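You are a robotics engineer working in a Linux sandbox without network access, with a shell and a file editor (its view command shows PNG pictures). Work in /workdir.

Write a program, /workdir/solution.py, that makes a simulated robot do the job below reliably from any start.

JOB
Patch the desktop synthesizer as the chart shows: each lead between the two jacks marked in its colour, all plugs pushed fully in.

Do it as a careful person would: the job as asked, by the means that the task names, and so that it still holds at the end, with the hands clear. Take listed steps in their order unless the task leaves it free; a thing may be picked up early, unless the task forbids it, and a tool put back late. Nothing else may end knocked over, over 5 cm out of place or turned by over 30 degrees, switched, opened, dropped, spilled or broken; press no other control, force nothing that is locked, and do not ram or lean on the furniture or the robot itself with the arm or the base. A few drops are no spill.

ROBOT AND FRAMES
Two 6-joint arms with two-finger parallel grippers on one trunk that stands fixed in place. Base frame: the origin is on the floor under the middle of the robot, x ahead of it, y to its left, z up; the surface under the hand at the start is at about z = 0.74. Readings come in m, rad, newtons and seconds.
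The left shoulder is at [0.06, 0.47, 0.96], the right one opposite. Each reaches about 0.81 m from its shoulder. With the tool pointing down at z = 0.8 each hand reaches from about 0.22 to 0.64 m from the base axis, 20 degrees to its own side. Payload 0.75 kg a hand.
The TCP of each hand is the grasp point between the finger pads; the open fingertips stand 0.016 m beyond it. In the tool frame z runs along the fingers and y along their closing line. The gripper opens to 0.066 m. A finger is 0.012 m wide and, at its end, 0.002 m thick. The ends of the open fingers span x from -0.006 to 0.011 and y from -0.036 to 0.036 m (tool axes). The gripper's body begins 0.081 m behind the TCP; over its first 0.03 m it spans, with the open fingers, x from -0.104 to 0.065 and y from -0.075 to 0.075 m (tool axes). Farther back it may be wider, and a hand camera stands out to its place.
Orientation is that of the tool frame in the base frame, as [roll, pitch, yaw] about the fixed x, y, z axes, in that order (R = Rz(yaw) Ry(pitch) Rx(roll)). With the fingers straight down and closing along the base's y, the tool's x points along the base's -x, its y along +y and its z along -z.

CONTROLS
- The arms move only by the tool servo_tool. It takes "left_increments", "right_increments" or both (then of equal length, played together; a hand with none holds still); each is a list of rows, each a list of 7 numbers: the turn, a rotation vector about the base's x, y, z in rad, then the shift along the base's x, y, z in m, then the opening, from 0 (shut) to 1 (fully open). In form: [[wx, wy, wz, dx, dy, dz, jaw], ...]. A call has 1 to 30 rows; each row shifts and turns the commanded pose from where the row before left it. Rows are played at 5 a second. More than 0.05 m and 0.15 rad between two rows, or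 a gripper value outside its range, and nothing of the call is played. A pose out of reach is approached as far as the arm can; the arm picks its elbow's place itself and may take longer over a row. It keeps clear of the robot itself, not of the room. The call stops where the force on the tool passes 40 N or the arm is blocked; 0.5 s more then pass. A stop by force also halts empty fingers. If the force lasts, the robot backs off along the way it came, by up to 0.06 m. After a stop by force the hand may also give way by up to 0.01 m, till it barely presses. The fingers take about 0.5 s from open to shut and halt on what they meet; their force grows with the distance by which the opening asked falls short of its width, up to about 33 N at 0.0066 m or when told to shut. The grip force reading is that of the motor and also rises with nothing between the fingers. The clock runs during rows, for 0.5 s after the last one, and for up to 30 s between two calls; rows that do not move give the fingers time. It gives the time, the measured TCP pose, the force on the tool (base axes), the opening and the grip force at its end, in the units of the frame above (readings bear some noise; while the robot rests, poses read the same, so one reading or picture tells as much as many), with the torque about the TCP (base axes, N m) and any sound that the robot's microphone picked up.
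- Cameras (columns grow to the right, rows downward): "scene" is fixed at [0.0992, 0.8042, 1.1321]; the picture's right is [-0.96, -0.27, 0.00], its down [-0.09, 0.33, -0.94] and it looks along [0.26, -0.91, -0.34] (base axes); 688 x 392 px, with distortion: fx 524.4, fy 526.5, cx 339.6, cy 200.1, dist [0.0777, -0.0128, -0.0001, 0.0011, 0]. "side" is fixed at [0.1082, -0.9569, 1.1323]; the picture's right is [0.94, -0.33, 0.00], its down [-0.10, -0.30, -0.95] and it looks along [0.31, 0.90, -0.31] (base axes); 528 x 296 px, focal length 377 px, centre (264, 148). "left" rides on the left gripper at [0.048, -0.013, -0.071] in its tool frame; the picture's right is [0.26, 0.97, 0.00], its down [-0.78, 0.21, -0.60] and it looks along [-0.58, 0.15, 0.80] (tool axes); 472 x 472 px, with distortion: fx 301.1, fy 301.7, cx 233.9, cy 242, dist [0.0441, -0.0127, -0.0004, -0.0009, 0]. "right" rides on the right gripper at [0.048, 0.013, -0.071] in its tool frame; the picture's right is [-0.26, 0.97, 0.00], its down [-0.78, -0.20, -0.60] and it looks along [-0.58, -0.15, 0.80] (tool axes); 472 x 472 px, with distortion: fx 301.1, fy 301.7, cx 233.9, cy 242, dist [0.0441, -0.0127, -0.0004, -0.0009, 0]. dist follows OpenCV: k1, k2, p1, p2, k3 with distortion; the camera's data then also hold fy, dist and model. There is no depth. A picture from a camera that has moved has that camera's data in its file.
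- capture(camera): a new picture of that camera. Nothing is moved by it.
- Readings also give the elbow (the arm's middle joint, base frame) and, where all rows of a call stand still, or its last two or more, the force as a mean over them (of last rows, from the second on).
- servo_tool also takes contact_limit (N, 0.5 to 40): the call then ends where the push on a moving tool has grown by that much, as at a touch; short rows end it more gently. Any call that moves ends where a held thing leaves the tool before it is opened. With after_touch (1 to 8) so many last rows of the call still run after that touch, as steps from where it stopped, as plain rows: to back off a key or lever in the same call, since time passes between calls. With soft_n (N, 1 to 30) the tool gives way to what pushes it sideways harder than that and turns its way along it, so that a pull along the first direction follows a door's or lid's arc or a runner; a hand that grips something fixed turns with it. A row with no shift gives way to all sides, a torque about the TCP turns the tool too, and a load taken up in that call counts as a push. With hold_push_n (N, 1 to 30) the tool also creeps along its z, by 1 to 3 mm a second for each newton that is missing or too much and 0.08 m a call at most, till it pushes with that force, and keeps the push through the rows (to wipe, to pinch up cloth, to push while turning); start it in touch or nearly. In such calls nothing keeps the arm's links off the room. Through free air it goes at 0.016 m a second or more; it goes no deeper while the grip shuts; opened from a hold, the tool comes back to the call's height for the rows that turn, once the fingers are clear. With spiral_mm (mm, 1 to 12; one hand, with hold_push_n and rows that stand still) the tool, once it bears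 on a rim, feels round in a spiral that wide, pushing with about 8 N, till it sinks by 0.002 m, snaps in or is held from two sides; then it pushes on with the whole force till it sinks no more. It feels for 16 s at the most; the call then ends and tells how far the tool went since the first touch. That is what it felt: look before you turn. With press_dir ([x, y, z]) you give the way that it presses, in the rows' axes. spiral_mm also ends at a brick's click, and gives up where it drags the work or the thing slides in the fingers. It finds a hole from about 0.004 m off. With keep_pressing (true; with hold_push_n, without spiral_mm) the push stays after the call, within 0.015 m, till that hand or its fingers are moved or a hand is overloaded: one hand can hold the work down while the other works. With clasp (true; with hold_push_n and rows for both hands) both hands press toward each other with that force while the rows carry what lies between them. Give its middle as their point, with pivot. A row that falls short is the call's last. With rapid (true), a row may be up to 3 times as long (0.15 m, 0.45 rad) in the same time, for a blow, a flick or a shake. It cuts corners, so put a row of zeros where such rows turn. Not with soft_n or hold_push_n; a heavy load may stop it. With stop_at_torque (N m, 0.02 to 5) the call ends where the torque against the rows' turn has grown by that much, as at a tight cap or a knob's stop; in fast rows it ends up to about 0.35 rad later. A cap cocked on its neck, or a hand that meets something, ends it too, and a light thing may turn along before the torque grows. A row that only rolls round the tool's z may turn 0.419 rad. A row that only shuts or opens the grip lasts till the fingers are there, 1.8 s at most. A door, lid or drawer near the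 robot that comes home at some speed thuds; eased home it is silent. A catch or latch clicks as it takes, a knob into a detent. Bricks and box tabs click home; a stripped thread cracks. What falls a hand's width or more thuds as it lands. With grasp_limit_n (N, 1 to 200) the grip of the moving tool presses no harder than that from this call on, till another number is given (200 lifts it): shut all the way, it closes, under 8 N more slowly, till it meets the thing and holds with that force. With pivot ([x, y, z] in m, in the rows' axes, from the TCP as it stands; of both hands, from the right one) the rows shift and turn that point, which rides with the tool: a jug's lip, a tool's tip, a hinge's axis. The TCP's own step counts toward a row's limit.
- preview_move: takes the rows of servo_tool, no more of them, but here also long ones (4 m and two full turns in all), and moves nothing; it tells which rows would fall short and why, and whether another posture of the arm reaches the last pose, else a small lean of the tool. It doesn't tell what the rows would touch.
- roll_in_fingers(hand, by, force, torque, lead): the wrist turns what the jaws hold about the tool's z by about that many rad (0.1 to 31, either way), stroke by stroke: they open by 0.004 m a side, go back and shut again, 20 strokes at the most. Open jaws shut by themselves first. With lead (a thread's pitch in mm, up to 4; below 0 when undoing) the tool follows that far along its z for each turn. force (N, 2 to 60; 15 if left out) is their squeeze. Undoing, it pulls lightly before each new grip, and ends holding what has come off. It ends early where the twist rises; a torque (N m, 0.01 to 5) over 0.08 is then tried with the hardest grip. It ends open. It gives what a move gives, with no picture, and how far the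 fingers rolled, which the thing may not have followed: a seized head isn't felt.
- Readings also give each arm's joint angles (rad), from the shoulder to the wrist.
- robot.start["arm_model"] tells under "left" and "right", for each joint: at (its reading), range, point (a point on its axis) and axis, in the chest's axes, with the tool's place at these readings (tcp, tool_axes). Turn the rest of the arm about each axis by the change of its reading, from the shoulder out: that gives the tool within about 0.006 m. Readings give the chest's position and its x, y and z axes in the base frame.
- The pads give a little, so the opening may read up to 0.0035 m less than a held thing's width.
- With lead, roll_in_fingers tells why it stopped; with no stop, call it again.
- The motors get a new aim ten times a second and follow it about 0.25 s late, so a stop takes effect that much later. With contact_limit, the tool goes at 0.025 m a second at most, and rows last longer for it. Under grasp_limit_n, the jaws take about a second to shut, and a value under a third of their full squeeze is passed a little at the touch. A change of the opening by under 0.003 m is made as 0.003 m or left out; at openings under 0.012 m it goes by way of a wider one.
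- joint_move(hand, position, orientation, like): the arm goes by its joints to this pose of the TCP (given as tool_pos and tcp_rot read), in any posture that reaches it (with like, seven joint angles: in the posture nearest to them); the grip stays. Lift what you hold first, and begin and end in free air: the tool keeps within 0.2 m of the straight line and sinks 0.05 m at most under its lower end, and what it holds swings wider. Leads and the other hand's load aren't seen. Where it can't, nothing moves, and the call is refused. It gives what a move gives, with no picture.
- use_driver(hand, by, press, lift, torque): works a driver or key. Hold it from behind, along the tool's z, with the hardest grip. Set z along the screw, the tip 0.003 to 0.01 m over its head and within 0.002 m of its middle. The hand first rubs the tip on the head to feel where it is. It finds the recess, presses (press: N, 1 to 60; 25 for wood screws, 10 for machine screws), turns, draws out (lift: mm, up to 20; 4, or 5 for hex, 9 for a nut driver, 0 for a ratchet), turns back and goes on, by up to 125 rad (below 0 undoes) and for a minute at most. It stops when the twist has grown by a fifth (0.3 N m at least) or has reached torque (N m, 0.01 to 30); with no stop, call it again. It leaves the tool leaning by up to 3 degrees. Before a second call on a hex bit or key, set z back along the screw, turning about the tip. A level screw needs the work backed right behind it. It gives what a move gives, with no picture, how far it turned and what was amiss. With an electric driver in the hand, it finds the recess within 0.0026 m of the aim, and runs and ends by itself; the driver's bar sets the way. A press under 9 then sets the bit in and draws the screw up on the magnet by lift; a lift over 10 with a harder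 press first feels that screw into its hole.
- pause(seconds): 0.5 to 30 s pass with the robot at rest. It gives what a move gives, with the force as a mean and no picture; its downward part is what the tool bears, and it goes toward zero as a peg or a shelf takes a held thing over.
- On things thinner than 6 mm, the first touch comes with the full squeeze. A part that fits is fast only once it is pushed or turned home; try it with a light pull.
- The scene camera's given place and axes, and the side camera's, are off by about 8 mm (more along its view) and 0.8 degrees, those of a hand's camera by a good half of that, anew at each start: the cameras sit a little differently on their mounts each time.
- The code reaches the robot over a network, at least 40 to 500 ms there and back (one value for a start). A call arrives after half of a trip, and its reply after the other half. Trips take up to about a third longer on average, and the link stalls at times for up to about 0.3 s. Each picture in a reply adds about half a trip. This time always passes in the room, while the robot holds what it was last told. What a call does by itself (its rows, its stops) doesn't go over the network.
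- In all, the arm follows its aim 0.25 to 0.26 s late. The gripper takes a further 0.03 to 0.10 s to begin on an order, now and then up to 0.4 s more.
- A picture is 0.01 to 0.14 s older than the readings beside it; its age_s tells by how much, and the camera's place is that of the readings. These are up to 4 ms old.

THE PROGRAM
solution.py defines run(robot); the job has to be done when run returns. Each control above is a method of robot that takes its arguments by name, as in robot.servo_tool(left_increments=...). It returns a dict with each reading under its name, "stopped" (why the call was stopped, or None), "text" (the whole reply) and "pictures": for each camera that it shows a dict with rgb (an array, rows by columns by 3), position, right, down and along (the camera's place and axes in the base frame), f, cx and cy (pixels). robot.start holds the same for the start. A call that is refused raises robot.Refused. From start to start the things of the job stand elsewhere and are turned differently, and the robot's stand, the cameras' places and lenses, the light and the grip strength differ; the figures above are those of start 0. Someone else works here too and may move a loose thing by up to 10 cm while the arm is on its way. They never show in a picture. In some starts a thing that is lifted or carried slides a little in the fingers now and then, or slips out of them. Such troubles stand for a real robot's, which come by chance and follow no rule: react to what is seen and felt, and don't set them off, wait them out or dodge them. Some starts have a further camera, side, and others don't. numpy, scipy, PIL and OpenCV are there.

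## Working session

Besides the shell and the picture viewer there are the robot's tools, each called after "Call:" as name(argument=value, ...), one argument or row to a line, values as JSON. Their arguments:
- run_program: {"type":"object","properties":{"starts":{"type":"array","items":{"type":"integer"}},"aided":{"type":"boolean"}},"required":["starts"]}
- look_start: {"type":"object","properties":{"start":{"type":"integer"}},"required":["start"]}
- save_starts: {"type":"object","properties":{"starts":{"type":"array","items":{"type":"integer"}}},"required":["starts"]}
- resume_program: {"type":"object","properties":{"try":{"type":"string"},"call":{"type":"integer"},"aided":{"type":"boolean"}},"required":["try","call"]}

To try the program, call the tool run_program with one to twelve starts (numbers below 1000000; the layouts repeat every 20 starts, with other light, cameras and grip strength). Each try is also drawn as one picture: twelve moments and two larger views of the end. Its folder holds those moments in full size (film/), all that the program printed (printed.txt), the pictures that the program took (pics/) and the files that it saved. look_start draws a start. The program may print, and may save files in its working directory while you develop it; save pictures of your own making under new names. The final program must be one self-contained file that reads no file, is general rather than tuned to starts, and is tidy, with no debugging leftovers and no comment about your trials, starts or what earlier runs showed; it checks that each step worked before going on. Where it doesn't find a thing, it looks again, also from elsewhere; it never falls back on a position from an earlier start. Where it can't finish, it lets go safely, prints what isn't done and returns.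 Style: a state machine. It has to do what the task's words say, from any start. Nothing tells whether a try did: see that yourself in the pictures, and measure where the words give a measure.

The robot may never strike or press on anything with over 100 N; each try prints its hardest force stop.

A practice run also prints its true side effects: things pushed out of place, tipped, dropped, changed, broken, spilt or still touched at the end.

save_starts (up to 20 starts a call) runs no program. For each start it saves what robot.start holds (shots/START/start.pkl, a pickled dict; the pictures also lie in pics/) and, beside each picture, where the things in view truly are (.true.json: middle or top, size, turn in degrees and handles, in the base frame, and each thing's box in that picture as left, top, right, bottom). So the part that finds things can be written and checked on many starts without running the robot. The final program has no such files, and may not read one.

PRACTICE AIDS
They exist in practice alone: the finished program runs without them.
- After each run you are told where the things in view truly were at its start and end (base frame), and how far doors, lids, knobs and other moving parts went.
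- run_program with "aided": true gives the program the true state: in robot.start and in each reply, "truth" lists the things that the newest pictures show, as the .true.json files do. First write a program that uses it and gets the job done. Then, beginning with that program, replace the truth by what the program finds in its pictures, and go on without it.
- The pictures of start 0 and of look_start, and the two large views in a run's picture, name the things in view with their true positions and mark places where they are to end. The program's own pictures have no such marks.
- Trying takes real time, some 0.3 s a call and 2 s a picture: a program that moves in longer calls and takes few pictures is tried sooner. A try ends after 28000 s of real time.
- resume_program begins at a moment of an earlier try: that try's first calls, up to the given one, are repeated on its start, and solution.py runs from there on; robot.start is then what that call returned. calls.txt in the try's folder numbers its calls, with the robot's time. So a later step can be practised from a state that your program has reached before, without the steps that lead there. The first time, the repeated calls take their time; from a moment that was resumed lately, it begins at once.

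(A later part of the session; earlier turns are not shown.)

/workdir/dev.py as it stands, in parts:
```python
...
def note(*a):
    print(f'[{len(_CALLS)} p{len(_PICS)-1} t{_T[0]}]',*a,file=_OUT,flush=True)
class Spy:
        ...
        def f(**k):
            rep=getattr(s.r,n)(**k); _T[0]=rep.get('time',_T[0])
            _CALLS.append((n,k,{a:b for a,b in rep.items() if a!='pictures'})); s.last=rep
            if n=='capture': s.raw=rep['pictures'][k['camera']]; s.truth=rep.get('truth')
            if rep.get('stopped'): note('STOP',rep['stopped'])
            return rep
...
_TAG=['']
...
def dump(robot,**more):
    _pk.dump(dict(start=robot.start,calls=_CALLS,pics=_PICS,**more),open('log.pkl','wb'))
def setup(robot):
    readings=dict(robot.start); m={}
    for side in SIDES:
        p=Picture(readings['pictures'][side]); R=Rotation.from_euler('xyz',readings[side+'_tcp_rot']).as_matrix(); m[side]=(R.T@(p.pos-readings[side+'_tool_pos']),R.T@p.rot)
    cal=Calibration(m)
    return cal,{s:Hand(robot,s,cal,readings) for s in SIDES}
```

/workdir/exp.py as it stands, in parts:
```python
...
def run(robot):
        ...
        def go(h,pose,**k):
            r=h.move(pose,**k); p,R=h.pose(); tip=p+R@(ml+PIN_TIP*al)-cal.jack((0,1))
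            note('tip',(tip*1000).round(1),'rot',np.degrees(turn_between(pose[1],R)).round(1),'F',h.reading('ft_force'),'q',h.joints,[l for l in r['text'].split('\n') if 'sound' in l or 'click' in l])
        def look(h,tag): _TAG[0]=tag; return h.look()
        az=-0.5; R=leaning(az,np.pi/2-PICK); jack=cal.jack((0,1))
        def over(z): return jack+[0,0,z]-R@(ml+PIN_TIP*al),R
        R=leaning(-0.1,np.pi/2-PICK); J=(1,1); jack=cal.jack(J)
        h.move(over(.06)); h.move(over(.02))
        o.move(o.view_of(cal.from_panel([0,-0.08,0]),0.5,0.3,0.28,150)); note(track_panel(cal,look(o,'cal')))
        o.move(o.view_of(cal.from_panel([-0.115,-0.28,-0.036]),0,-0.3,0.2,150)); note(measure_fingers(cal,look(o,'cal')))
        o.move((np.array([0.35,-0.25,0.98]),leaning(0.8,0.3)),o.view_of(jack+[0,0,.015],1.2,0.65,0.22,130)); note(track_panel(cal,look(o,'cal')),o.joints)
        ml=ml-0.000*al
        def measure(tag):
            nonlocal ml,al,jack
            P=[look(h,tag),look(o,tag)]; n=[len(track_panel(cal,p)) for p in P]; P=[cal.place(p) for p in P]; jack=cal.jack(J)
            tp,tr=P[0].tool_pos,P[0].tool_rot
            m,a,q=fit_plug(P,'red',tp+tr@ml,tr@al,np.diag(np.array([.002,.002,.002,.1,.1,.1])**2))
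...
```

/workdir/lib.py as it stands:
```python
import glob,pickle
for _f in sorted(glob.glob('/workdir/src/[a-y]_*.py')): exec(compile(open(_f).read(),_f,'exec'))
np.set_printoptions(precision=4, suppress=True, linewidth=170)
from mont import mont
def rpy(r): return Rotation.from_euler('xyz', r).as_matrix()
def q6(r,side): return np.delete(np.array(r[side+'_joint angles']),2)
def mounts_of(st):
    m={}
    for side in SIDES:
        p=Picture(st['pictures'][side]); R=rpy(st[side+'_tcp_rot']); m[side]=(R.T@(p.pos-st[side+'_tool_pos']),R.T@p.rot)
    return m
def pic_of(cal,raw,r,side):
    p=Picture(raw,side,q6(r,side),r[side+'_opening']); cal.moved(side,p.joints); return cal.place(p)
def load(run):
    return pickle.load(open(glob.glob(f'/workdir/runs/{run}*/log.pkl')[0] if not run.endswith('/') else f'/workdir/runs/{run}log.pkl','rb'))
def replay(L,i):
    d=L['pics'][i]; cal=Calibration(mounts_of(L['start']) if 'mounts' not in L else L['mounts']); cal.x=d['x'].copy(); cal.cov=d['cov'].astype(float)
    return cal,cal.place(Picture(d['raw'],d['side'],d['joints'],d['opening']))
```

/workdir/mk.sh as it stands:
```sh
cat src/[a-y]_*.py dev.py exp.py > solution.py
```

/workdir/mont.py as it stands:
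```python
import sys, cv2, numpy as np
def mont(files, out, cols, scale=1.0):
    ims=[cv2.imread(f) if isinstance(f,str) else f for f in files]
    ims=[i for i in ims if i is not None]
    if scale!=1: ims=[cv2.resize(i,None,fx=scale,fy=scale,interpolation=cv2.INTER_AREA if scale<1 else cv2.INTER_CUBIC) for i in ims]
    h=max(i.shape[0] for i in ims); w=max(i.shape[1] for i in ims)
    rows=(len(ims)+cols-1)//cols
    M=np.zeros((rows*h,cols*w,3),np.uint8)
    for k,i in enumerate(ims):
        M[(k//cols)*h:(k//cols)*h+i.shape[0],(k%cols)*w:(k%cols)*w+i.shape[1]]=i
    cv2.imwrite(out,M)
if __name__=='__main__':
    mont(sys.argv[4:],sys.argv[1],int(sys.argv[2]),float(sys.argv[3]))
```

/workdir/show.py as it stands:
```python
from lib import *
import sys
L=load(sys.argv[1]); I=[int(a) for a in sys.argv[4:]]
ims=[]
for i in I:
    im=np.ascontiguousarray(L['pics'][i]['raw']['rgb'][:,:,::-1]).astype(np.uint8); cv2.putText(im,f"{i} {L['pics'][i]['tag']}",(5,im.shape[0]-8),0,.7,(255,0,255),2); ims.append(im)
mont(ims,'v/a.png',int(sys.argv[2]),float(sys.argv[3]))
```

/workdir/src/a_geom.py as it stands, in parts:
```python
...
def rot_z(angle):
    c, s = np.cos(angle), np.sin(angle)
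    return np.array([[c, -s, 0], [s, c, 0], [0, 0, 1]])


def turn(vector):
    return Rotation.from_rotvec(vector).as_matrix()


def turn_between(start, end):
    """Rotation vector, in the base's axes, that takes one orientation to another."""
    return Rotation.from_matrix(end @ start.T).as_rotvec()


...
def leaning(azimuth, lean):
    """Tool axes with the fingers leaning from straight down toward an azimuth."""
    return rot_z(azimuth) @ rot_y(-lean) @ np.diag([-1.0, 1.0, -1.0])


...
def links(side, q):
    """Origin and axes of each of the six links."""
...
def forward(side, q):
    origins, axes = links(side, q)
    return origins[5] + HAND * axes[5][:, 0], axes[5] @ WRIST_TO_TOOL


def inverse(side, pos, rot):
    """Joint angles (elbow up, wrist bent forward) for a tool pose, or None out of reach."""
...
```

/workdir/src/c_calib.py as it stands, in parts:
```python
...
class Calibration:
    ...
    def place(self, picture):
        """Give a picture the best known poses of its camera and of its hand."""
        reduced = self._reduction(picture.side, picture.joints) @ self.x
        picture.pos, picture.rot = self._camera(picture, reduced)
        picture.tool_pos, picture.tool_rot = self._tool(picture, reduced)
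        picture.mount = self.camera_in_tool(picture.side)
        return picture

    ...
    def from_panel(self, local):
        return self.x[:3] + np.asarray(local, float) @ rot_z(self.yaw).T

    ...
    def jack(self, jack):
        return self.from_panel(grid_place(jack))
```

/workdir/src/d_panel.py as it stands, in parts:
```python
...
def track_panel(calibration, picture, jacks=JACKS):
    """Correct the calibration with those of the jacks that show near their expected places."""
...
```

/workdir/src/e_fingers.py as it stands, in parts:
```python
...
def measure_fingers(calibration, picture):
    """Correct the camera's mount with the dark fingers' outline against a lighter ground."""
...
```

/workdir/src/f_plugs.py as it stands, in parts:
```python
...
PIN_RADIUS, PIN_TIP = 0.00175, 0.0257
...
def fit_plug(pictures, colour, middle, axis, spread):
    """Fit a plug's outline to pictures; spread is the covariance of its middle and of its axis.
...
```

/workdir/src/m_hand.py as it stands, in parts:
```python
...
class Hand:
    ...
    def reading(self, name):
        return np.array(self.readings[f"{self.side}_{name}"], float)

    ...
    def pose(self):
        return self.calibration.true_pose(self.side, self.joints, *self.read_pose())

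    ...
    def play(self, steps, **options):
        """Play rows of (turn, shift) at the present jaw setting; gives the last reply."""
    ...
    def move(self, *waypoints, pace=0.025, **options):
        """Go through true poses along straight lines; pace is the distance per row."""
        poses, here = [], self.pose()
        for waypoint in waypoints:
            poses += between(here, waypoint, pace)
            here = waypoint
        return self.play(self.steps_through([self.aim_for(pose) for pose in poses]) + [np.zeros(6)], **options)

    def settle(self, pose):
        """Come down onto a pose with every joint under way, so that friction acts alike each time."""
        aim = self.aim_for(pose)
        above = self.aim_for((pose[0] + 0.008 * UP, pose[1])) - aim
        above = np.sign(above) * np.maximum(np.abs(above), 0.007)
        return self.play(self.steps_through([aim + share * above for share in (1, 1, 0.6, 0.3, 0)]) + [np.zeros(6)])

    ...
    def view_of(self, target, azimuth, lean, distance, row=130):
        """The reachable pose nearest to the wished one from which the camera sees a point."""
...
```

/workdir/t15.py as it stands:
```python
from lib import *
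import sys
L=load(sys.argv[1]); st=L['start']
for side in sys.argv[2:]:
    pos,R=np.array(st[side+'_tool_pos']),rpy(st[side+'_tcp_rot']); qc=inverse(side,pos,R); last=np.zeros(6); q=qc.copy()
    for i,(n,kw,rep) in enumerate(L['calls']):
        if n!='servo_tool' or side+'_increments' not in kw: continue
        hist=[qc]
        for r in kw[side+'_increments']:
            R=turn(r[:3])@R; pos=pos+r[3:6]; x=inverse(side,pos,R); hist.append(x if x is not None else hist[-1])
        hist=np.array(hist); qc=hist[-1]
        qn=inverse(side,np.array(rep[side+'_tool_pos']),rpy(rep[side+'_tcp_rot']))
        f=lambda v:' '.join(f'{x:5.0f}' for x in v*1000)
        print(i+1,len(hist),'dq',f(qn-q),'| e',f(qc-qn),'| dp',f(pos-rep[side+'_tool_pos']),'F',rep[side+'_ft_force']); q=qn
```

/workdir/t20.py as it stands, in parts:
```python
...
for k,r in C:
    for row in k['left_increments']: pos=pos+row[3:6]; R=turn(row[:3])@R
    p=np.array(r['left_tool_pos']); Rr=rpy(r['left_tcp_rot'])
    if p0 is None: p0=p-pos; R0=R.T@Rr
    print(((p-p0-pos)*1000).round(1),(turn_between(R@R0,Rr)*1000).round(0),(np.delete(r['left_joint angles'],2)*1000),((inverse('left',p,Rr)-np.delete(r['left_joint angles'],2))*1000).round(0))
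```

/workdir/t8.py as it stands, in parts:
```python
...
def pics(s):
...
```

```bash
cd /workdir && python3 t15.py 011 left 2>&1 | head -3; cat > t21.py <<'E'
from lib import *
L=load('011'); f=lambda v:' '.join(f'{x:5.1f}' for x in v*1000)
pos=np.zeros(3); Rz=rot_z(-.1); p0=None; pics={d['call']:i for i,d in enumerate(L['pics'])}
for i,(n,k,r) in enumerate(L['calls']):
    if n!='servo_tool' or 'left_increments' not in k: continue
    for row in k['left_increments']: pos=pos+row[3:6]
    p=np.array(r['left_tool_pos'])
    if i<8: p0=p.copy(); c0=pos.copy(); q0=np.delete(r['left_joint angles'],2); continue
    s=''
    if i+2 in pics:
        cal,pic=replay(L,pics[i+2]); pre=pic.tool_pos-cal.jack((1,1)); track_panel(cal,pic); t=pic.tool_pos-cal.jack((1,1)); s='seen-read '+f((t-(p-p0))@Rz)+' innov '+f((t-pre)@Rz)
    print(i+1,len(k['left_increments']),'cmd',f((pos-c0)@Rz),'read',f((p-p0)@Rz),'q',f(np.delete(r['left_joint angles'],2)-q0),s)
E
python3 t21.py
```

```text
1 6 dq   184   107  -419   827   489  -509 | e     4    -5   -12     2    -5     1 | dp    -0    -6     7 F [-4.9, 8.6, 0.7]
2 4 dq    -5    58    35   -89   -51   136 | e    -2    -5     5    -0   -11     4 | dp    -0    -1     1 F [0.2, -0.8, 2.7]
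9 7 dq   -15    36   -10   -40   -15    71 | e    10    -3    -0    10   -11   -25 | dp    -6    -6     0 F [0.6, 1.0, 4.8]
9 6 cmd   3.3  -2.9 -14.3 read   8.0   2.8 -13.5 q -14.0  37.0 -12.0 -37.0 -13.0  68.0 seen-read  -5.2   3.6  59.7 innov  -1.0   2.1   2.9
12 6 cmd  -3.5 -11.6 -20.9 read   8.3   2.0 -18.7 q -18.0  45.0 -15.0 -21.0 -27.0  40.0 seen-read  -5.5   3.7  60.2 innov  -0.1   0.1   0.5
15 6 cmd  -8.4 -16.9 -22.4 read  -5.0 -10.3 -23.5 q  14.0  54.0 -17.0 -21.0 -22.0  12.0 seen-read  -5.5   4.1  60.7 innov  -0.3  -0.0   0.8
18 6 cmd   1.5  -7.7 -19.4 read  -1.2  -8.2 -22.2 q   5.0  52.0 -15.0 -30.0 -29.0  38.0 seen-read  -5.4   4.4  60.6 innov  -0.2   0.1   0.1
21 5 cmd   1.5  -7.7 -27.4 read   0.6  -7.6 -23.7 q   3.0  58.0 -14.0 -51.0 -33.0  63.0 seen-read  -5.6   4.0  60.9 innov  -0.1  -0.0   0.4
24 4 cmd   3.5 -16.2   4.9 read  -0.9  -6.6 -22.2 q   5.0  58.0 -35.0  14.0  -8.0 -11.0 
25 6 cmd   2.8  -2.8 -13.2 read  -2.2  -5.5 -18.5 q   5.0  40.0  -7.0 -19.0 -24.0  31.0 seen-read  -5.4   4.3  60.4 innov   0.2   0.1   0.6
28 6 cmd   5.0   1.1 -15.0 read  -0.6  -3.5 -17.6 q   3.0  38.0  -1.0 -33.0 -22.0  38.0 seen-read  -5.7   4.0  60.2 innov  -0.2  -0.3  -0.0
31 6 cmd   6.0   3.3 -17.4 read  -0.4  -3.3 -19.3 q   0.0  40.0  -5.0 -23.0 -24.0  43.0 seen-read  -5.6   4.2  60.6 innov   0.1  -0.2   0.3
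34 6 cmd   6.5   5.4 -18.2 read   3.9   3.2 -20.6 q -13.0  40.0   2.0 -33.0 -27.0  61.0 seen-read  -5.2   4.1  60.4 innov  -0.4  -0.1   0.0
37 5 cmd   6.5   5.4 -26.2 read   6.0   4.7 -23.8 q -18.0  47.0   4.0 -49.0 -33.0  87.0 seen-read  -5.7   3.7  60.8 innov  -0.1   0.1   0.5
40 4 cmd   8.1   2.7   0.4 read   5.6   7.0 -20.4 q -21.0  35.0   6.0 -16.0 -33.0   9.0 
41 6 cmd  -2.0  -7.8 -13.7 read   3.6   2.5 -17.0 q  -9.0  37.0  -1.0 -30.0 -17.0  57.0 seen-read  -6.3   2.9  60.3 innov   0.1   0.0   0.4
44 6 cmd  -6.0 -13.5 -16.7 read  -5.8 -11.6 -18.1 q  19.0  47.0 -19.0 -19.0 -12.0  42.0 seen-read  -5.4   4.3  60.5 innov   0.1   0.1   0.7
47 6 cmd   1.0  -2.9 -19.0 read  -2.1  -6.1 -19.3 q   5.0  42.0  -8.0 -23.0 -26.0  31.0 seen-read  -5.4   4.3  60.4 innov   0.2   0.2   0.1
50 6 cmd   1.7  -0.7 -19.8 read  -0.7  -3.1 -20.4 q   1.0  44.0  -5.0 -28.0 -22.0  47.0 seen-read  -5.6   3.9  60.4 innov  -0.2  -0.2   0.1
53 5 cmd   1.7  -0.7 -27.8 read   1.2  -1.9 -24.5 q  -2.0  54.0  -5.0 -49.0 -24.0  80.0 seen-read  -5.6   3.8  60.7 innov  -0.2  -0.2   0.4
56 4 cmd   6.3  -6.5   4.3 read   0.4  -0.8 -21.8 q  -4.0  47.0 -17.0  12.0 -13.0 -14.0 
57 6 cmd  -0.5  -6.3 -13.8 read  -0.6  -4.0 -20.6 q   1.0  44.0  -5.0 -37.0 -26.0  57.0 seen-read  -5.4   4.0  60.6 innov   0.1   0.1   0.6
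60 6 cmd   3.2  -3.1 -13.6 read   0.4  -4.6 -19.1 q   1.0  44.0 -12.0 -19.0 -24.0  24.0 seen-read  -5.7   4.0  60.4 innov  -0.1  -0.1   0.2
63 6 cmd   3.4  -2.1 -14.6 read  -0.2  -3.4 -18.9 q   1.0  44.0 -12.0 -19.0 -15.0  31.0 seen-read  -5.5   3.8  60.6 innov   0.1   0.0   0.2
66 6 cmd   3.6  -2.1 -15.7 read   0.8  -3.5 -18.3 q   0.0  44.0 -12.0 -23.0 -19.0  33.0 seen-read  -5.7   3.7  60.2 innov   0.2   0.0   0.3
69 5 cmd   3.6  -2.1 -23.7 read   2.2  -2.5 -23.5 q  -2.0  54.0 -12.0 -42.0 -22.0  80.0 seen-read  -5.6   4.0  60.6 innov  -0.2   0.1   0.2
```

```bash
cd /workdir && cat > t22.py <<'E'
from lib import *
import sys
L0=load('007'); L=load(sys.argv[1]); f=lambda v:' '.join(f'{x:4.0f}' for x in v*1000); side='left'; st=L0['start']
pos,R=np.array(st[side+'_tool_pos']),rpy(st[side+'_tcp_rot']); q0=None; nn=len(L0['calls'])
for i,(n,k,r) in enumerate(L0['calls']+L['calls']):
    if n!='servo_tool' or 'left_increments' not in k: continue
    H=[]
    for row in k['left_increments']: pos=pos+row[3:6]; R=turn(row[:3])@R; H.append(inverse(side,pos,R))
    if i<nn+int(sys.argv[2]): continue
    q=np.delete(r['left_joint angles'],2)
    if q0 is None: q0=q
    print(i+1-nn,'via',f(H[0]-q0),'| end',f(H[-1]-q0),'| q',f(q-q0),'| e',f(H[-1]-q),r['left_ft_force'])
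E
python3 t22.py 011 1; python3 t22.py 010 2 | cut -d'|' -f2- | sed -n '5,30p'
```

```text
2 via    1  -19  -23   49   36  -63 | end   -1   12   -8    8   10    1 | q    0    0    0    0    0    0 | e   -1   12   -8    8   10    1 [0.2, -0.8, 2.7]
9 via   -4   36  -49   -2    3   17 | end   -4   51  -25  -19   -4   41 | q  -14   37  -12  -37  -13   68 | e   10   14  -13   18    9  -27 [0.6, 1.0, 4.8]
12 via   11   22  -57   15   -8  -18 | end   11   63  -32   -7  -16   11 | q  -18   45  -15  -21  -27   40 | e   29   18  -17   14   11  -29 [1.5, 1.9, 3.8]
15 via   24   26  -58   10   -2  -19 | end   24   68  -33  -11  -15    9 | q   14   54  -17  -21  -22   12 | e   10   14  -16   10    7   -3 [-2.3, 5.4, 3.2]
18 via    0   21  -59   10   -4    2 | end    0   62  -33  -12  -16   32 | q    5   52  -15  -30  -29   38 | e   -5   10  -18   18   13   -6 [0.7, -4.0, 0.7]
21 via    0   67  -33  -17  -18   37 | end    0   79  -34  -29  -22   54 | q    3   58  -14  -51  -33   63 | e   -3   21  -20   22   11   -9 [-2.4, 0.8, 7.2]
24 via    1   46  -56   -5   -9   29 | end    8   34  -68   30    9   -9 | q    5   58  -35   14   -8  -11 | e    3  -24  -33   16   17    2 [-0.5, 1.0, -7.5]
25 via   -6    3  -30    5   -4   22 | end   -6   44  -20  -13  -12   46 | q    5   40   -7  -19  -24   31 | e  -11    4  -13    6   12   15 [1.0, -4.1, -0.4]
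28 via  -12    4  -41    3   -1   27 | end  -12   46  -14  -21  -14   58 | q    3   38   -1  -33  -22   38 | e  -15    8  -13   12    8   20 [-2.0, -1.6, 1.5]
31 via  -17    7  -40    8   -3   34 | end  -17   49  -14  -16  -16   64 | q    0   40   -5  -23  -24   43 | e  -17    9   -9    7    8   21 [-1.6, -3.0, 1.3]
34 via  -20    6  -34    3   -4   34 | end  -20   48   -8  -22  -17   65 | q  -13   40    2  -33  -27   61 | e   -7    8  -10   11   10    4 [-1.3, -2.1, 1.3]
37 via  -20   52   -8  -26  -18   71 | end  -20   65   -9  -39  -22   88 | q  -18   47    4  -49  -33   87 | e   -2   18  -13   10   11    1 [-1.7, -0.7, 5.0]
40 via  -20   29   -8  -24  -22   59 | end  -22   10   -6   -6  -22   14 | q  -21   35    6  -16  -33    9 | e   -1  -25  -12   10   11    5 [5.2, -8.9, -7.3]
41 via    8    6  -47    4    6   29 | end    8   47  -20  -20   -7   54 | q   -9   37   -1  -30  -17   57 | e   17   10  -19   10   10   -3 [1.1, -1.5, 0.9]
44 via   19   15  -54   10    5    7 | end   19   56  -28  -12   -8   36 | q   19   47  -19  -19  -12   42 | e    0    9   -9    7    4   -6 [-0.8, 1.7, 2.4]
47 via   -4   11  -25    8   -9    5 | end   -4   53  -17  -15  -17   35 | q    5   42   -8  -23  -26   31 | e   -9   11   -9    8    9    4 [-0.2, -2.5, 2.3]
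50 via   -6   12  -42    9    2   15 | end   -6   55  -17  -15  -11   45 | q    1   44   -5  -28  -22   47 | e   -7   11  -12   13   11   -2 [-0.5, -1.7, 1.9]
53 via   -6   59  -17  -19  -12   50 | end   -6   71  -17  -32  -17   67 | q   -2   54   -5  -49  -24   80 | e   -4   17  -12   17    7  -13 [-1.1, 0.5, 5.3]
56 via   -6   36  -18  -13   -9   41 | end   -7   19  -38   14   -4   -1 | q   -4   47  -17   12  -13  -14 | e   -3  -28  -21    2    9   13 [-0.3, -0.3, -8.3]
57 via    3    3  -41   -8   -3   34 | end    3   44  -14  -26  -16   58 | q    1   44   -5  -37  -26   57 | e    2    0   -9   11   10    1 [2.6, -5.3, 0.1]
60 via   -5    6  -51   13    3    6 | end   -5   47  -24  -11  -10   36 | q    1   44  -12  -19  -24   24 | e   -6    3  -12    8   14   12 [0.7, -4.4, -0.5]
63 via   -6    8  -49    8    5   20 | end   -6   49  -22  -15   -8   50 | q    1   44  -12  -19  -15   31 | e   -7    5  -10    4    7   19 [0.1, -3.7, 0.9]
66 via   -7    9  -47    7   -1   25 | end   -7   50  -21  -16  -13   55 | q    0   44  -12  -23  -19   33 | e   -7    6   -9    7    6   22 [-0.8, -0.4, 0.6]
69 via   -7   54  -21  -21  -15   61 | end   -7   67  -21  -33  -19   78 | q   -2   54  -12  -42  -22   80 | e   -5   13   -9    9    3   -2 [-0.2, -1.2, 3.4]
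 end   31   14  -40   36   44   19 | q   29    1  -12   26   22   21 | e    2   13  -28   10   22   -2 [-2.9, 5.4, 1.2]
 end   27   10  -36   32   40   15 | q   27    1  -12   19   24   26 | e   -0    9  -24   13   16  -11 [-0.4, 1.8, 0.2]
 end   23    6  -32   29   35   10 | q   24    1  -12   16   22   26 | e   -1    5  -20   13   13  -16 [0.4, -1.1, 0.4]
 end   19    2  -28   25   31    6 | q   22    1  -12   16   19   10 | e   -3    1  -16    9   12   -4 [1.2, -4.4, -1.3]
 end   15   -2  -24   21   27    2 | q   15    1  -12   16   17    7 | e    0   -3  -12    5   10   -5 [1.6, -3.9, -1.8]
 end   11   -6  -20   17   23   -2 | q   13    1   -5    4   12    7 | e   -2   -7  -15   13   11   -9 [3.2, -7.2, -2.6]
 end    7  -10  -16   13   19   -6 | q   10    1   -4    4   10    7 | e   -3  -11  -12    9    9  -13 [3.6, -7.7, -4.2]
 end    3  -14  -12   10   15  -10 | q    5    0   -2    2    3   -6 | e   -2  -14  -10    8   12   -4 [4.0, -7.8, -3.9]
 end   -1  -18   -8    6   11  -14 | q   -2   -2    0    2    0  -12 | e    1  -16   -8    4   11   -2 [4.5, -9.4, -4.7]
 end   -5  -22   -4    2    7  -19 | q   -2   -7    9   -9   -5   -9 | e   -3  -15  -13   11   12  -10 [5.4, -10.3, -3.4]
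 end   -9  -26   -0   -2    3  -23 | q   -9  -13   12   -9  -12  -21 | e    0  -13  -12    7   15   -2 [4.8, -8.6, -4.6]
 end  -13  -30    4   -6   -1  -27 | q  -13  -16   14   -7  -16  -26 | e    0  -14  -10    1   15   -1 [4.3, -7.5, -3.7]
 end  -17  -34    8   -9   -5  -31 | q  -14  -16   17  -21  -18  -26 | e   -3  -18   -9   12   13   -5 [4.5, -9.0, -4.2]
 end  -13  -30    4   -6   -1  -27 | q  -16  -18   19  -17  -19  -26 | e    3  -12  -15   11   18   -1 [4.6, -6.9, -4.2]
 end   -9  -26   -0   -2    3  -23 | q  -14  -18   19   -7  -16  -26 | e    5   -8  -19    5   19    3 [0.2, -0.1, -3.1]
 end   -5  -22   -4    2    7  -19 | q  -11  -18   19   -5  -12  -25 | e    6   -4  -23    7   19    6 [0.7, 1.1, -2.2]
 end   -1  -18   -8    6   11  -14 | q   -6  -20   17   -5  -11  -19 | e    5    2  -25   11   22    5 [-1.5, 2.2, -0.9]
 end    3  -14  -12   10   15  -10 | q   -4  -20   12    2   -5  -14 | e    7    6  -24    8   20    4 [-2.2, 6.8, -1.3]
 end    7  -10  -16   13   19   -6 | q    0  -20   10    2   -4   -7 | e    7   10  -26   11   23    1 [-3.4, 6.6, 0.2]
 end   11   -6  -20   17   23   -2 | q    3  -18    2   16    5   -7 | e    8   12  -22    1   18    5 [-3.9, 7.5, 1.4]
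 end   15   -2  -24   21   27    2 | q    8  -16    2   16    8   -6 | e    7   14  -26    5   19    8 [-3.3, 7.6, 1.3]
 end   19    2  -28   25   31    6 | q   13  -11   -4   19   14    0 | e    6   13  -24    6   17    6 [-3.7, 6.9, 1.8]
 end   23    6  -32   29   35   10 | q   19   -7   -7   21   19    7 | e    4   13  -25    8   16    3 [-4.3, 7.0, 2.2]
 end   27   10  -36   32   40   15 | q   20   -4   -7   21   19   10 | e    7   14  -29   11   21    5 [-4.4, 8.5, 0.9]
 end   31   14  -40   36   44   19 | q   26    1  -12   26   28   19 | e    5   13  -28   10   16   -0 [-2.9, 7.3, 1.6]
 end   32   15  -41   37   45   20 | q   27    1  -14   26   28   19 | e    5   14  -27   11   17    1 [-3.3, 6.3, 1.5]
```

```bash
cd /workdir && python3 show.py 011 3 0.8 5 6 16 42 >/dev/null; python3 - <<'E'
import cv2,glob,numpy as np
a=cv2.imread('v/a.png'); b=cv2.imread(sorted(glob.glob('runs/011_start2/film/*'))[6]); b=cv2.resize(b,(754,int(b.shape[0]*754/b.shape[1])))[20:398]
a[-b.shape[0]:,-754:]=b; cv2.imwrite('v/a.png',a)
from lib import *
L=load('011')
for i in (8,11,14): print([l for l in L['calls'][i][2]['text'].split('\n') if not l.startswith(('left_','right_','chest'))])
E
sed -n 8,16p runs/011_start2/calls.txt
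```

```text
['time: 57.3', "left joints allow a turn about the tool's z of: [4.887, -1.222]"]
['time: 60.5', "left joints allow a turn about the tool's z of: [4.712, -1.222]"]
['time: 63.9', "left joints allow a turn about the tool's z of: [4.712, -1.222]"]
8 14.5 s servo_tool
9 14.9 s capture
10 16.8 s servo_tool
11 17.1 s capture
12 18.6 s servo_tool
13 18.9 s capture
14 21.0 s servo_tool
15 21.4 s capture
16 22.9 s servo_tool
```

View /workdir/v/a.png

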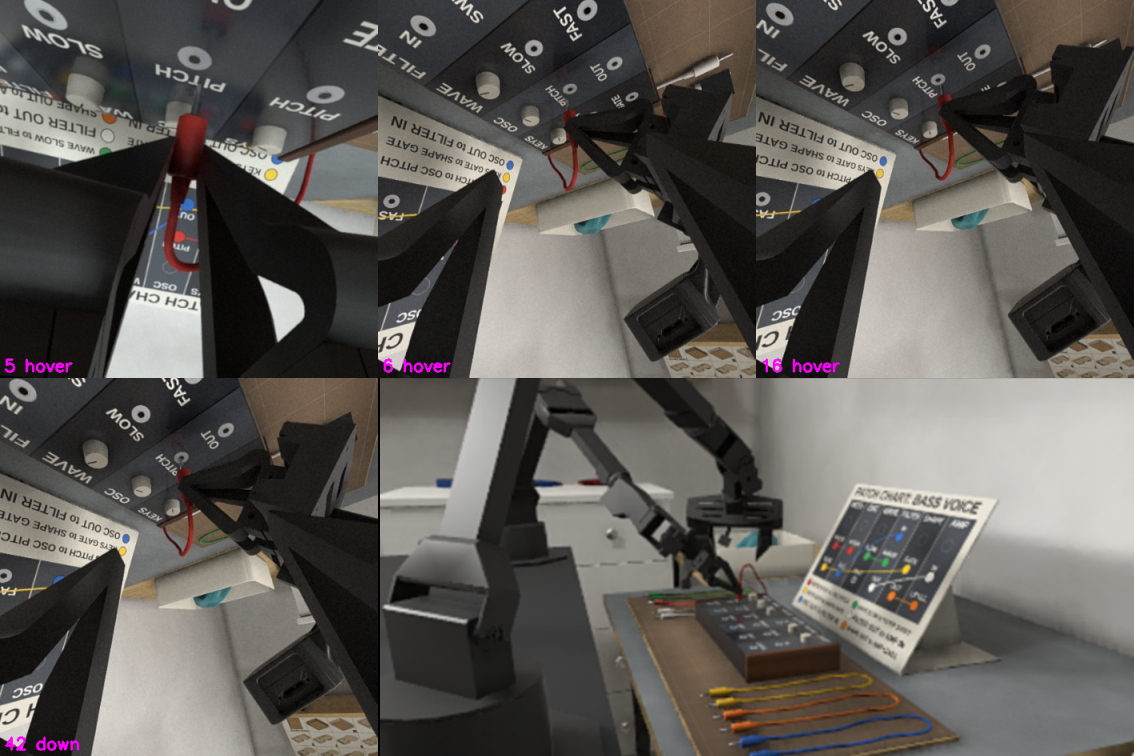

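```bash
cd /workdir && cp exp.py exp_obs.py && python3 - <<'E'
s=open('exp.py').read()
a=s.index("        o.move(o.view_of(cal.from_panel([0,-0.08,0])"); b=s.index("    except")
s=s[:a]+'''        q0=h.joints; qc=q0+h.trail; f=lambda v:' '.join(f'{x:4.0f}' for x in v*1000)
        def to(tag,*qs,still=1):
            nonlocal qc
            rows=[]
            for q in qs:
                a=forward('left',qc); qc=q; b=forward('left',qc); rows.append(np.r_[turn_between(a[1],b[1]),b[0]-a[0]])
            h.play(rows+[np.zeros(6)]*still); q=np.delete(h.reading('joint angles'),2)
            note(tag,'cmd',f(qc-q0),'| q',f(q-q0),'| e',f(qc-q),h.reading('ft_force'))
        e=qc.copy(); W=np.array([1,0,0,0,0,0.]); V=np.array([0,-.041,-.026,.02,.008,-.03])
        for rep in range(2):
            for w in (0,0,.015,.028,.004,.004,-.002,-.008,-.013,-.016,0):
                to('A',*[e+w*W+s*V for s in (1,1,.4,.2,0)])
            V2=V+.016*W
            for w in (0,0,.015,.004,.002,-.002,0):
                to('B',*[e+w*W+s*V2 for s in (1,1,.4,.2,0)])
            if rep==0:
                o.move((np.array([0.35,-0.25,0.98]),leaning(0.8,0.3)),o.view_of(jack+[0,0,.015],1.2,0.65,0.22,130))
                to('N',qc)
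'''+s[b:]
open('exp.py','w').write(s)
E
sh mk.sh
```

```text
(no output)
```

Call:
resume_program(
  try="007_start2",
  call=31,
)

```text
start 2: the program ran to its end; ended at 124 s after 40 calls; force stops 0; side effects: patch red b is still touched; patch red b does not stay where it was left; picture: runs/012_start2/film.png
truly, at the start (base frame, m): green patch lead middle [0.47, 0.312, 0.751]; green patch plug middle [0.34, 0.331, 0.755], turned -91.0 degrees; green patch plug middle [0.339, 0.296, 0.755], turned -91.0 degrees; red patch lead middle [0.469, 0.242, 0.751]; red patch plug middle [0.339, 0.261, 0.755], turned -91.0 degrees; red patch plug middle [0.338, 0.226, 0.755], turned -91.0 degrees; white patch lead middle [0.469, 0.172, 0.751]; white patch plug middle [0.338, 0.191, 0.755], turned -91.0 degrees; white patch plug middle [0.338, 0.156, 0.755], turned -91.0 degrees; yellow patch lead middle [0.464, -0.248, 0.751]; yellow patch plug middle [0.333, -0.229, 0.755], turned -91.0 degrees; yellow patch plug middle [0.333, -0.264, 0.755], turned -91.0 degrees; orange patch lead middle [0.463, -0.318, 0.751]; orange patch plug middle [0.332, -0.299, 0.755], turned -91.0 degrees; orange patch plug middle [0.332, -0.334, 0.755], turned -91.0 degrees; blue patch lead middle [0.462, -0.388, 0.751]
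truly, at the end (base frame, m): green patch lead middle [0.47, 0.312, 0.751]; green patch plug middle [0.34, 0.331, 0.755], turned -91.0 degrees; green patch plug middle [0.339, 0.296, 0.755], turned -91.0 degrees; red patch lead middle [0.475, 0.143, 0.798]; red patch plug middle [0.339, 0.265, 0.755], turned -128.0 degrees; red patch plug middle [0.453, 0.044, 0.841], turned -101.0 degrees; white patch lead middle [0.468, 0.172, 0.751]; white patch plug middle [0.338, 0.191, 0.755], turned -91.0 degrees; white patch plug middle [0.338, 0.156, 0.755], turned -91.0 degrees; yellow patch lead middle [0.463, -0.248, 0.751]; yellow patch plug middle [0.333, -0.229, 0.755], turned -91.0 degrees; yellow patch plug middle [0.332, -0.264, 0.755], turned -91.0 degrees; orange patch lead middle [0.463, -0.318, 0.751]; orange patch plug middle [0.332, -0.299, 0.755], turned -91.0 degrees; orange patch plug middle [0.332, -0.334, 0.755], turned -91.0 degrees; blue patch lead middle [0.462, -0.388, 0.751]
```

```bash
cd /workdir && cut -d']' -f2- runs/012_start2/out.txt
```

```text
 A cmd   -3   13    8   -3   -2    3 | q   -4   -2    1   -5   -5    6 | e    1   16    7    2    2   -3 [ 0.7 -1.2  2.5]
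 A cmd   -3   13    8   -3   -2    3 | q   -4    3    1  -11   -5    6 | e    1   11    7    8    2   -3 [0.2 0.8 1.4]
 A cmd   12   13    8   -3   -2    3 | q    8   -2    4   -7   -4    8 | e    4   16    4    4    1   -5 [ 0.4 -1.6  2.7]
 A cmd   25   13    8   -3   -2    3 | q   22    3   -1  -11   -4    8 | e    3   11    9    8    1   -5 [ 0.2 -1.   1.8]
 A cmd    1   13    8   -3   -2    3 | q    3   -2    4   -9   -5    6 | e   -2   16    4    6    2   -3 [ 0.2 -1.8  2.4]
 A cmd    1   13    8   -3   -2    3 | q    1   -2    6  -14   -5   11 | e   -0   16    2   11    2   -8 [ 0.  -1.4  3. ]
 A cmd   -5   13    8   -3   -2    3 | q   -4   -7    8   -7   -7    4 | e   -1   21    0    4    4   -1 [ 1.1 -1.4  2.8]
 A cmd  -11   13    8   -3   -2    3 | q   -9   -2    2   -7   -5    4 | e   -2   16    6    4    2   -1 [ 0.8 -2.4  2.9]
 A cmd  -16   13    8   -3   -2    3 | q  -15   -2   -1   -2    0   -4 | e   -1   16    9   -1   -3    7 [ 0.1 -1.6  2.5]
 A cmd  -19   13    8   -3   -2    3 | q  -18   -2    2   -7   -5    3 | e   -1   16    6    4    2    0 [ 0.9 -1.9  2.2]
 A cmd   -3   13    8   -3   -2    3 | q   -8   -4    4  -11   -4    6 | e    5   18    4    8    1   -3 [ 0.1 -0.6  1.4]
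 B cmd   -3   13    8   -3   -2    3 | q   -2   -2    2   -5   -7    1 | e   -1   16    6    2    4    2 [-0.5 -0.6  1.6]
 B cmd   -3   13    8   -3   -2    3 | q   -2   -4   -1   -2   -4   -3 | e   -1   18    9   -1    1    6 [ 0.4 -2.2  2.1]
 B cmd   12   13    8   -3   -2    3 | q   15   -2    2   -5   -4    6 | e   -3   16    6    2    1   -3 [ 0.8 -1.1  2.5]
 B cmd    1   13    8   -3   -2    3 | q    1   -5    2   -2   -4   -1 | e   -0   19    6   -1    1    4 [ 0.8 -2.7  3.1]
 B cmd   -1   13    8   -3   -2    3 | q   -1   -5    8   -4   -7    3 | e   -0   19    0    1    4    0 [-0.1  1.1  2.3]
 B cmd   -5   13    8   -3   -2    3 | q   -4   -2    2  -11   -5    6 | e   -1   16    6    8    2   -3 [ 0.  -2.5  2. ]
 B cmd   -3   13    8   -3   -2    3 | q   -2   -4    4   -5   -7    1 | e   -1   18    4    2    4    2 [-0.7  0.1  1.8]
 N cmd   -3   13    8   -3   -2    3 | q   -2   -2    6   -4   -9    1 | e   -1   16    2    1    6    2 [-0.3  0.4  0.5]
 A cmd   -3   13    8   -3   -2    3 | q   -4   -0   -3   -4   -4    1 | e    1   14   11    1    1    2 [ 1.2 -1.2  1.7]
 A cmd   -3   13    8   -3   -2    3 | q   -6   -4    1   -4   -7   -1 | e    3   18    7    1    4    4 [ 0.4 -1.1  2.9]
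 A cmd   12   13    8   -3   -2    3 | q    3   -2    2   -9   -5    8 | e    9   16    6    6    2   -5 [ 0.9 -0.3  3.2]
 A cmd   25   13    8   -3   -2    3 | q    6   -4    2   -5   -2   13 | e   19   18    6    2   -1  -10 [0.7 0.1 2. ]
 A cmd    1   13    8   -3   -2    3 | q    1   -5   -1   -0   -4   -1 | e   -0   19    9   -3    1    4 [ 0.  -1.2  2.4]
 A cmd    1   13    8   -3   -2    3 | q   -1   -4    4  -14   -5    8 | e    2   18    4   11    2   -5 [ 1.  -2.2  2. ]
 A cmd   -5   13    8   -3   -2    3 | q   -4   -7    2   -0   -4   -1 | e   -1   21    6   -3    1    4 [ 1.3 -2.5  1.9]
 A cmd  -11   13    8   -3   -2    3 | q   -9   -9    8   -2   -5   -1 | e   -2   23    0   -1    2    4 [-1.1  1.4  1.6]
 A cmd  -16   13    8   -3   -2    3 | q  -15   -5    2   -5   -4    1 | e   -1   19    6    2    1    2 [ 0.9 -0.7  1.8]
 A cmd  -19   13    8   -3   -2    3 | q  -16   -5   -1    2    0   -1 | e   -3   19    9   -5   -3    4 [ 0.7 -0.7  2.2]
 A cmd   -3   13    8   -3   -2    3 | q   -4   -7    4   -4    0   -1 | e    1   21    4    1   -3    4 [ 0.8 -1.6  2.8]
 B cmd   -3   13    8   -3   -2    3 | q   -1   -5   -1    3    0   -6 | e   -2   19    9   -6   -3    9 [ 1.1 -1.1  2.8]
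 B cmd   -3   13    8   -3   -2    3 | q   -1   -5   -1   -2    0    1 | e   -2   19    9   -1   -3    2 [ 0.  -1.5  2.4]
 B cmd   12   13    8   -3   -2    3 | q    1   -4    2   -4   -5    4 | e   11   18    6    1    2   -1 [1. 0. 3.]
 B cmd    1   13    8   -3   -2    3 | q    1   -5   -1   -5   -2   10 | e   -0   19    9    2   -1   -7 [ 0.3 -0.9  2. ]
 B cmd   -1   13    8   -3   -2    3 | q   -1   -4    4   -9   -4    8 | e   -0   18    4    6    1   -5 [-0.8 -0.5  1.9]
 B cmd   -5   13    8   -3   -2    3 | q   -2   -5    1   -2   -2   -1 | e   -3   19    7   -1   -1    4 [ 0.3 -1.9  2.2]
 B cmd   -3   13    8   -3   -2    3 | q   -1   -5   -3    3    2   -8 | e   -2   19   11   -6   -5   11 [ 0.9 -0.2  1.3]
```

```bash
cd /workdir && cat > t23.py <<'E'
from lib import *
import sys
L=load(sys.argv[1]); f=lambda v:' '.join(f'{x:5.1f}' for x in v*1000); side='left'; tipl=np.array([.026,0,.027])
C=[(k,r) for n,k,r in L['calls'] if n=='servo_tool' and 'left_increments' in k]
pos,R=np.array(C[1][1][side+'_tool_pos']),rpy(C[1][1][side+'_tcp_rot']); Rz=rot_z(-.8); out=[]
for k,r in C[2:]:
    for row in k['left_increments']: pos=pos+row[3:6]; R=turn(row[:3])@R
    p,Rr=forward(side,np.delete(r['left_joint angles'],2))
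    out.append(f((r['left_tool_pos']+rpy(r['left_tcp_rot'])@tipl-pos-R@tipl)@Rz)+' ['+f((p+Rr@tipl-pos-R@tipl)@Rz)+']')
n=(len(out)+1)//2
for a,b in zip(out[:n],out[n:]+['']): print(a,'   ',b)
E
python3 t23.py 012
```

```text
  1.2   1.2   1.1 [  1.2   1.5   1.3]       2.4   1.9   1.8 [  2.0   1.5   1.4]
  1.1   1.7  -1.2 [  1.1   2.0  -0.9]       1.5   2.4   2.2 [  1.6   2.3   2.3]
  0.7   3.7   0.8 [  0.4   3.7   0.6]       1.4   6.8   1.2 [  1.5   6.3   1.4]
  1.5   3.2  -0.1 [  1.7   3.0  -0.2]       1.3  12.8   1.8 [  1.4  12.2   2.2]
  0.7   0.8   0.7 [  0.6   0.3   0.7]       1.7   0.7   3.2 [  1.6   0.7   3.2]
  0.8   1.5   0.5 [  0.5   1.8   0.6]       1.3   2.3   2.4 [  1.4   2.7   2.4]
  0.5   0.9   1.7 [ -0.0   0.6   1.9]       0.8   0.2   2.9 [  0.8   0.3   3.3]
  0.6   0.6   0.6 [  1.0   0.1   1.2]      -0.6   0.3   2.2 [ -0.6   0.1   2.6]
  1.2   0.8   1.7 [  0.8   1.2   1.8]       1.2   0.0   2.8 [  1.1   0.7   2.7]
  0.8   0.7   1.2 [  1.0   0.7   1.2]       1.1   0.1   2.9 [  0.9  -0.3   3.1]
  1.2   3.9   1.6 [  1.0   4.5   2.1]       0.4   2.6   3.4 [  0.1   2.6   3.2]
  1.1   0.4   0.6 [  1.0   0.2   0.9]       1.0   0.2   3.7 [  0.7   0.2   3.0]
  1.3   0.2   2.1 [  1.6   0.3   2.8]       1.3   0.1   3.3 [  1.3   0.4   3.5]
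  0.9  -1.0   1.5 [  0.7  -0.6   1.0]       1.2   7.1   2.1 [  1.2   7.2   2.0]
  1.0   0.6   2.3 [  0.8   1.0   2.4]       2.2   1.6   3.6 [  2.0   1.1   3.8]
 -0.1   0.1   1.1 [ -0.6   1.0   0.5]       1.0   1.3   2.1 [  0.8   1.5   1.9]
  1.6   0.5   1.8 [  1.4   0.8   1.6]       1.3  -0.2   3.8 [  0.8  -0.4   2.8]
  0.6   0.3   1.0 [  0.6   0.3   1.4]       1.1   0.6   3.6 [  1.1   0.4   3.7]
  0.0   0.8  -0.5 [ -0.2   0.1  -0.6]     
```

```bash
cd /workdir && cat > t24.py <<'E'
from lib import *
S=np.array([[0,y*s,z,r] for s in(-1,1) for y,z,r in((.035,.005,.012),(.045,-.045,.02),(.045,-.096,.035))]+[[-.075,0,-.105,.04],[.048,0,-.085,.025],[0,0,-.15,.04],[0,0,-.2,.04]])
def sph(side,q):
    p,R=forward(side,q); o,_=links(side,q)
    return np.vstack([np.c_[p+S[:,:3]@R.T,S[:,3]],[np.r_[o[3]+(o[2]-o[3])*t,.035] for t in(.2,.4,.6,.8,1)]])
L=load('012'); r=[r for n,k,r in L['calls'] if n=='servo_tool'][24]
A,B=sph('left',q6(r,'left')),sph('right',q6(r,'right'))
d=np.linalg.norm(A[:,None,:3]-B[None,:,:3],axis=2)-A[:,None,3]-B[None,:,3]
print((d*1000).round(0)[:10,:10],r['left_tool_pos'],r['right_tool_pos'],r['right_tcp_rot'])
E
python3 t24.py; cat > exp.py <<'E'
def run(robot):
    robot=Spy(robot)
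    try:
        readings=dict(robot.start)
        L=_pk.load(open('/workdir/runs/007_start2/log.pkl','rb'))
        for n,k,r in L['calls']: 
            if n=='servo_tool': readings.update(r)
        class R0: start=L['start']
        cal,H=setup(R0); h=H['left']; h.robot=robot; h.readings=readings; o=H['right']; o.robot=robot; o.readings=readings
        cal.x,cal.cov,h.trail,ml,al=_pk.load(open('/workdir/runs/007_start2/state.pkl','rb')); h.jaw=0
        def look(h,tag): _TAG[0]=tag; return h.look()
        R=leaning(-0.1,np.radians(50)); J=(1,1); jack=cal.jack(J)
        def over(z): return jack+[0,0,z]-R@(ml+PIN_TIP*al),R
        h.move(over(.06)); h.move(over(.02))
        o.move(o.view_of(cal.from_panel([0,-0.12,0]),0.5,0.3,0.28,150)); note(track_panel(cal,look(o,'cal')))
        o.move(o.view_of(cal.from_panel([-0.115,-0.28,-0.036]),0,-0.3,0.2,150)); note(measure_fingers(cal,look(o,'cal')))
        o.move((np.array([0.35,-0.25,0.98]),leaning(0.8,0.3)),o.view_of(jack+[0,0,.015],1.3,0.75,0.28,130)); note(track_panel(cal,look(o,'cal')),o.joints)
        for dy in (.02,.04,.06,.08,.1): note(robot.preview_move(right_increments=[[0,0,0,0,dy,0,1]])['text'][:200].replace('\n','|'))
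        def measure(tag):
            nonlocal ml,al,jack
            P=[look(h,tag),look(o,tag)]; n=[len(track_panel(cal,p)) for p in P]; P=[cal.place(p) for p in P]; jack=cal.jack(J)
            tp,tr=P[0].tool_pos,P[0].tool_rot
            m,a,q=fit_plug(P,'red',tp+tr@ml,tr@al,np.diag(np.array([.002,.002,.002,.1,.1,.1])**2))
            ml,al=tr.T@(m-tp),tr.T@a; tip=(m+PIN_TIP*a-jack)*1000
            note(tag,n,q,'ml',(ml*1000).round(1),al.round(3),'a',a.round(3),'tip',tip.round(1),'F',h.reading('ft_force')); return tip
        def tipnow():
            p,Rr=h.pose(); return (p+Rr@(ml+PIN_TIP*al)-jack)*1000
        for off in ((2,0),(-1.3,0),(0,1.3),(0,0)):
            d=np.r_[off,0]/1000
            for k in range(4):
                pos,_=over(.0025); h.settle((pos+d,R)); tip=measure('hover')
                if np.linalg.norm(tip[:2]-off)<.7: break
            for k in range(4 if off!=(0,0) else 14):
                t=tipnow(); c=np.clip((off-t[:2])*.7,-1.5,1.5)/1000
                h.play([np.r_[0,0,0,c,-.003]]+[np.zeros(6)]); note('   ',tipnow().round(1),h.reading('ft_force'),[l for l in robot.last['text'].split('\n') if not l.startswith(('left','right','chest','time'))])
            tip=measure('down')
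            if tip[2]<-4: off=(0,0)
            if off!=(0,0): h.play([np.r_[0,0,0,0,0,.01]]*2)
            else: break
    except Exception: note(_tb.format_exc()); print(_tb.format_exc())
    dump(robot,mounts=cal.mounts)
E
sed -i 's/        above = np.sign(above) \* np.maximum(np.abs(above), 0.007)/        above = np.where(above < -0.002, -1, 1) * np.maximum(np.abs(above), 0.009)/' src/m_hand.py; sh mk.sh
```

```text
[[ 61. 104. 138.  69. 110. 143. 149. 144. 184. 234.]
 [ 44.  78. 107.  15.  57.  92. 107. 104. 141. 190.]
 [ 56.  72.  88.  -7.  14.  47.  71.  81. 105. 152.]
 [119. 158. 190. 116. 154. 187. 178. 202. 231. 280.]
 [119. 151. 177.  96. 128. 158. 150. 187. 208. 255.]
 [119. 142. 160.  78.  98. 124. 118. 167. 177. 222.]
 [ 74.  78.  86.  54.  54.  66.  31. 112. 103. 145.]
 [115. 143. 164.  61.  89. 121. 143. 152. 181. 228.]
 [114. 123. 129.  56.  54.  70.  81. 126. 128. 168.]
 [155. 155. 151.  95.  78.  79.  92. 146. 135. 168.]] [0.4434, 0.0424, 0.8547] [0.4135, -0.0465, 0.912] [3.137, 0.654, -1.93]
```

Call:
resume_program(
  try="007_start2",
  call=31,
  aided=true,
)

```text
start 2: the program ran to its end; ended at 143 s after 92 calls; force stops 0; side effects: patch red b is still touched; picture: runs/013_start2/film.png
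truly, at the start (base frame, m): green patch lead middle [0.47, 0.312, 0.751]; green patch plug middle [0.34, 0.331, 0.755], turned -91.0 degrees; green patch plug middle [0.339, 0.296, 0.755], turned -91.0 degrees; red patch lead middle [0.469, 0.242, 0.751]; red patch plug middle [0.339, 0.261, 0.755], turned -91.0 degrees; red patch plug middle [0.338, 0.226, 0.755], turned -91.0 degrees; white patch lead middle [0.469, 0.172, 0.751]; white patch plug middle [0.338, 0.191, 0.755], turned -91.0 degrees; white patch plug middle [0.338, 0.156, 0.755], turned -91.0 degrees; yellow patch lead middle [0.464, -0.248, 0.751]; yellow patch plug middle [0.333, -0.229, 0.755], turned -91.0 degrees; yellow patch plug middle [0.333, -0.264, 0.755], turned -91.0 degrees; orange patch lead middle [0.463, -0.318, 0.751]; orange patch plug middle [0.332, -0.299, 0.755], turned -91.0 degrees; orange patch plug middle [0.332, -0.334, 0.755], turned -91.0 degrees; blue patch lead middle [0.462, -0.388, 0.751]
truly, at the end (base frame, m): green patch lead middle [0.47, 0.312, 0.751]; green patch plug middle [0.34, 0.331, 0.755], turned -91.0 degrees; green patch plug middle [0.339, 0.296, 0.755], turned -91.0 degrees; red patch lead middle [0.479, 0.145, 0.792]; red patch plug middle [0.341, 0.266, 0.755], turned 50.0 degrees; red patch plug middle [0.456, 0.04, 0.807], turned -106.0 degrees; white patch lead middle [0.468, 0.172, 0.751]; white patch plug middle [0.338, 0.191, 0.755], turned -91.0 degrees; white patch plug middle [0.338, 0.156, 0.755], turned -91.0 degrees; yellow patch lead middle [0.464, -0.248, 0.751]; yellow patch plug middle [0.333, -0.229, 0.755], turned -91.0 degrees; yellow patch plug middle [0.333, -0.264, 0.755], turned -91.0 degrees; orange patch lead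 middle [0.463, -0.318, 0.751]; orange patch plug middle [0.332, -0.299, 0.755], turned -91.0 degrees; orange patch plug middle [0.332, -0.334, 0.755], turned -91.0 degrees; blue patch lead middle [0.462, -0.388, 0.751]
```

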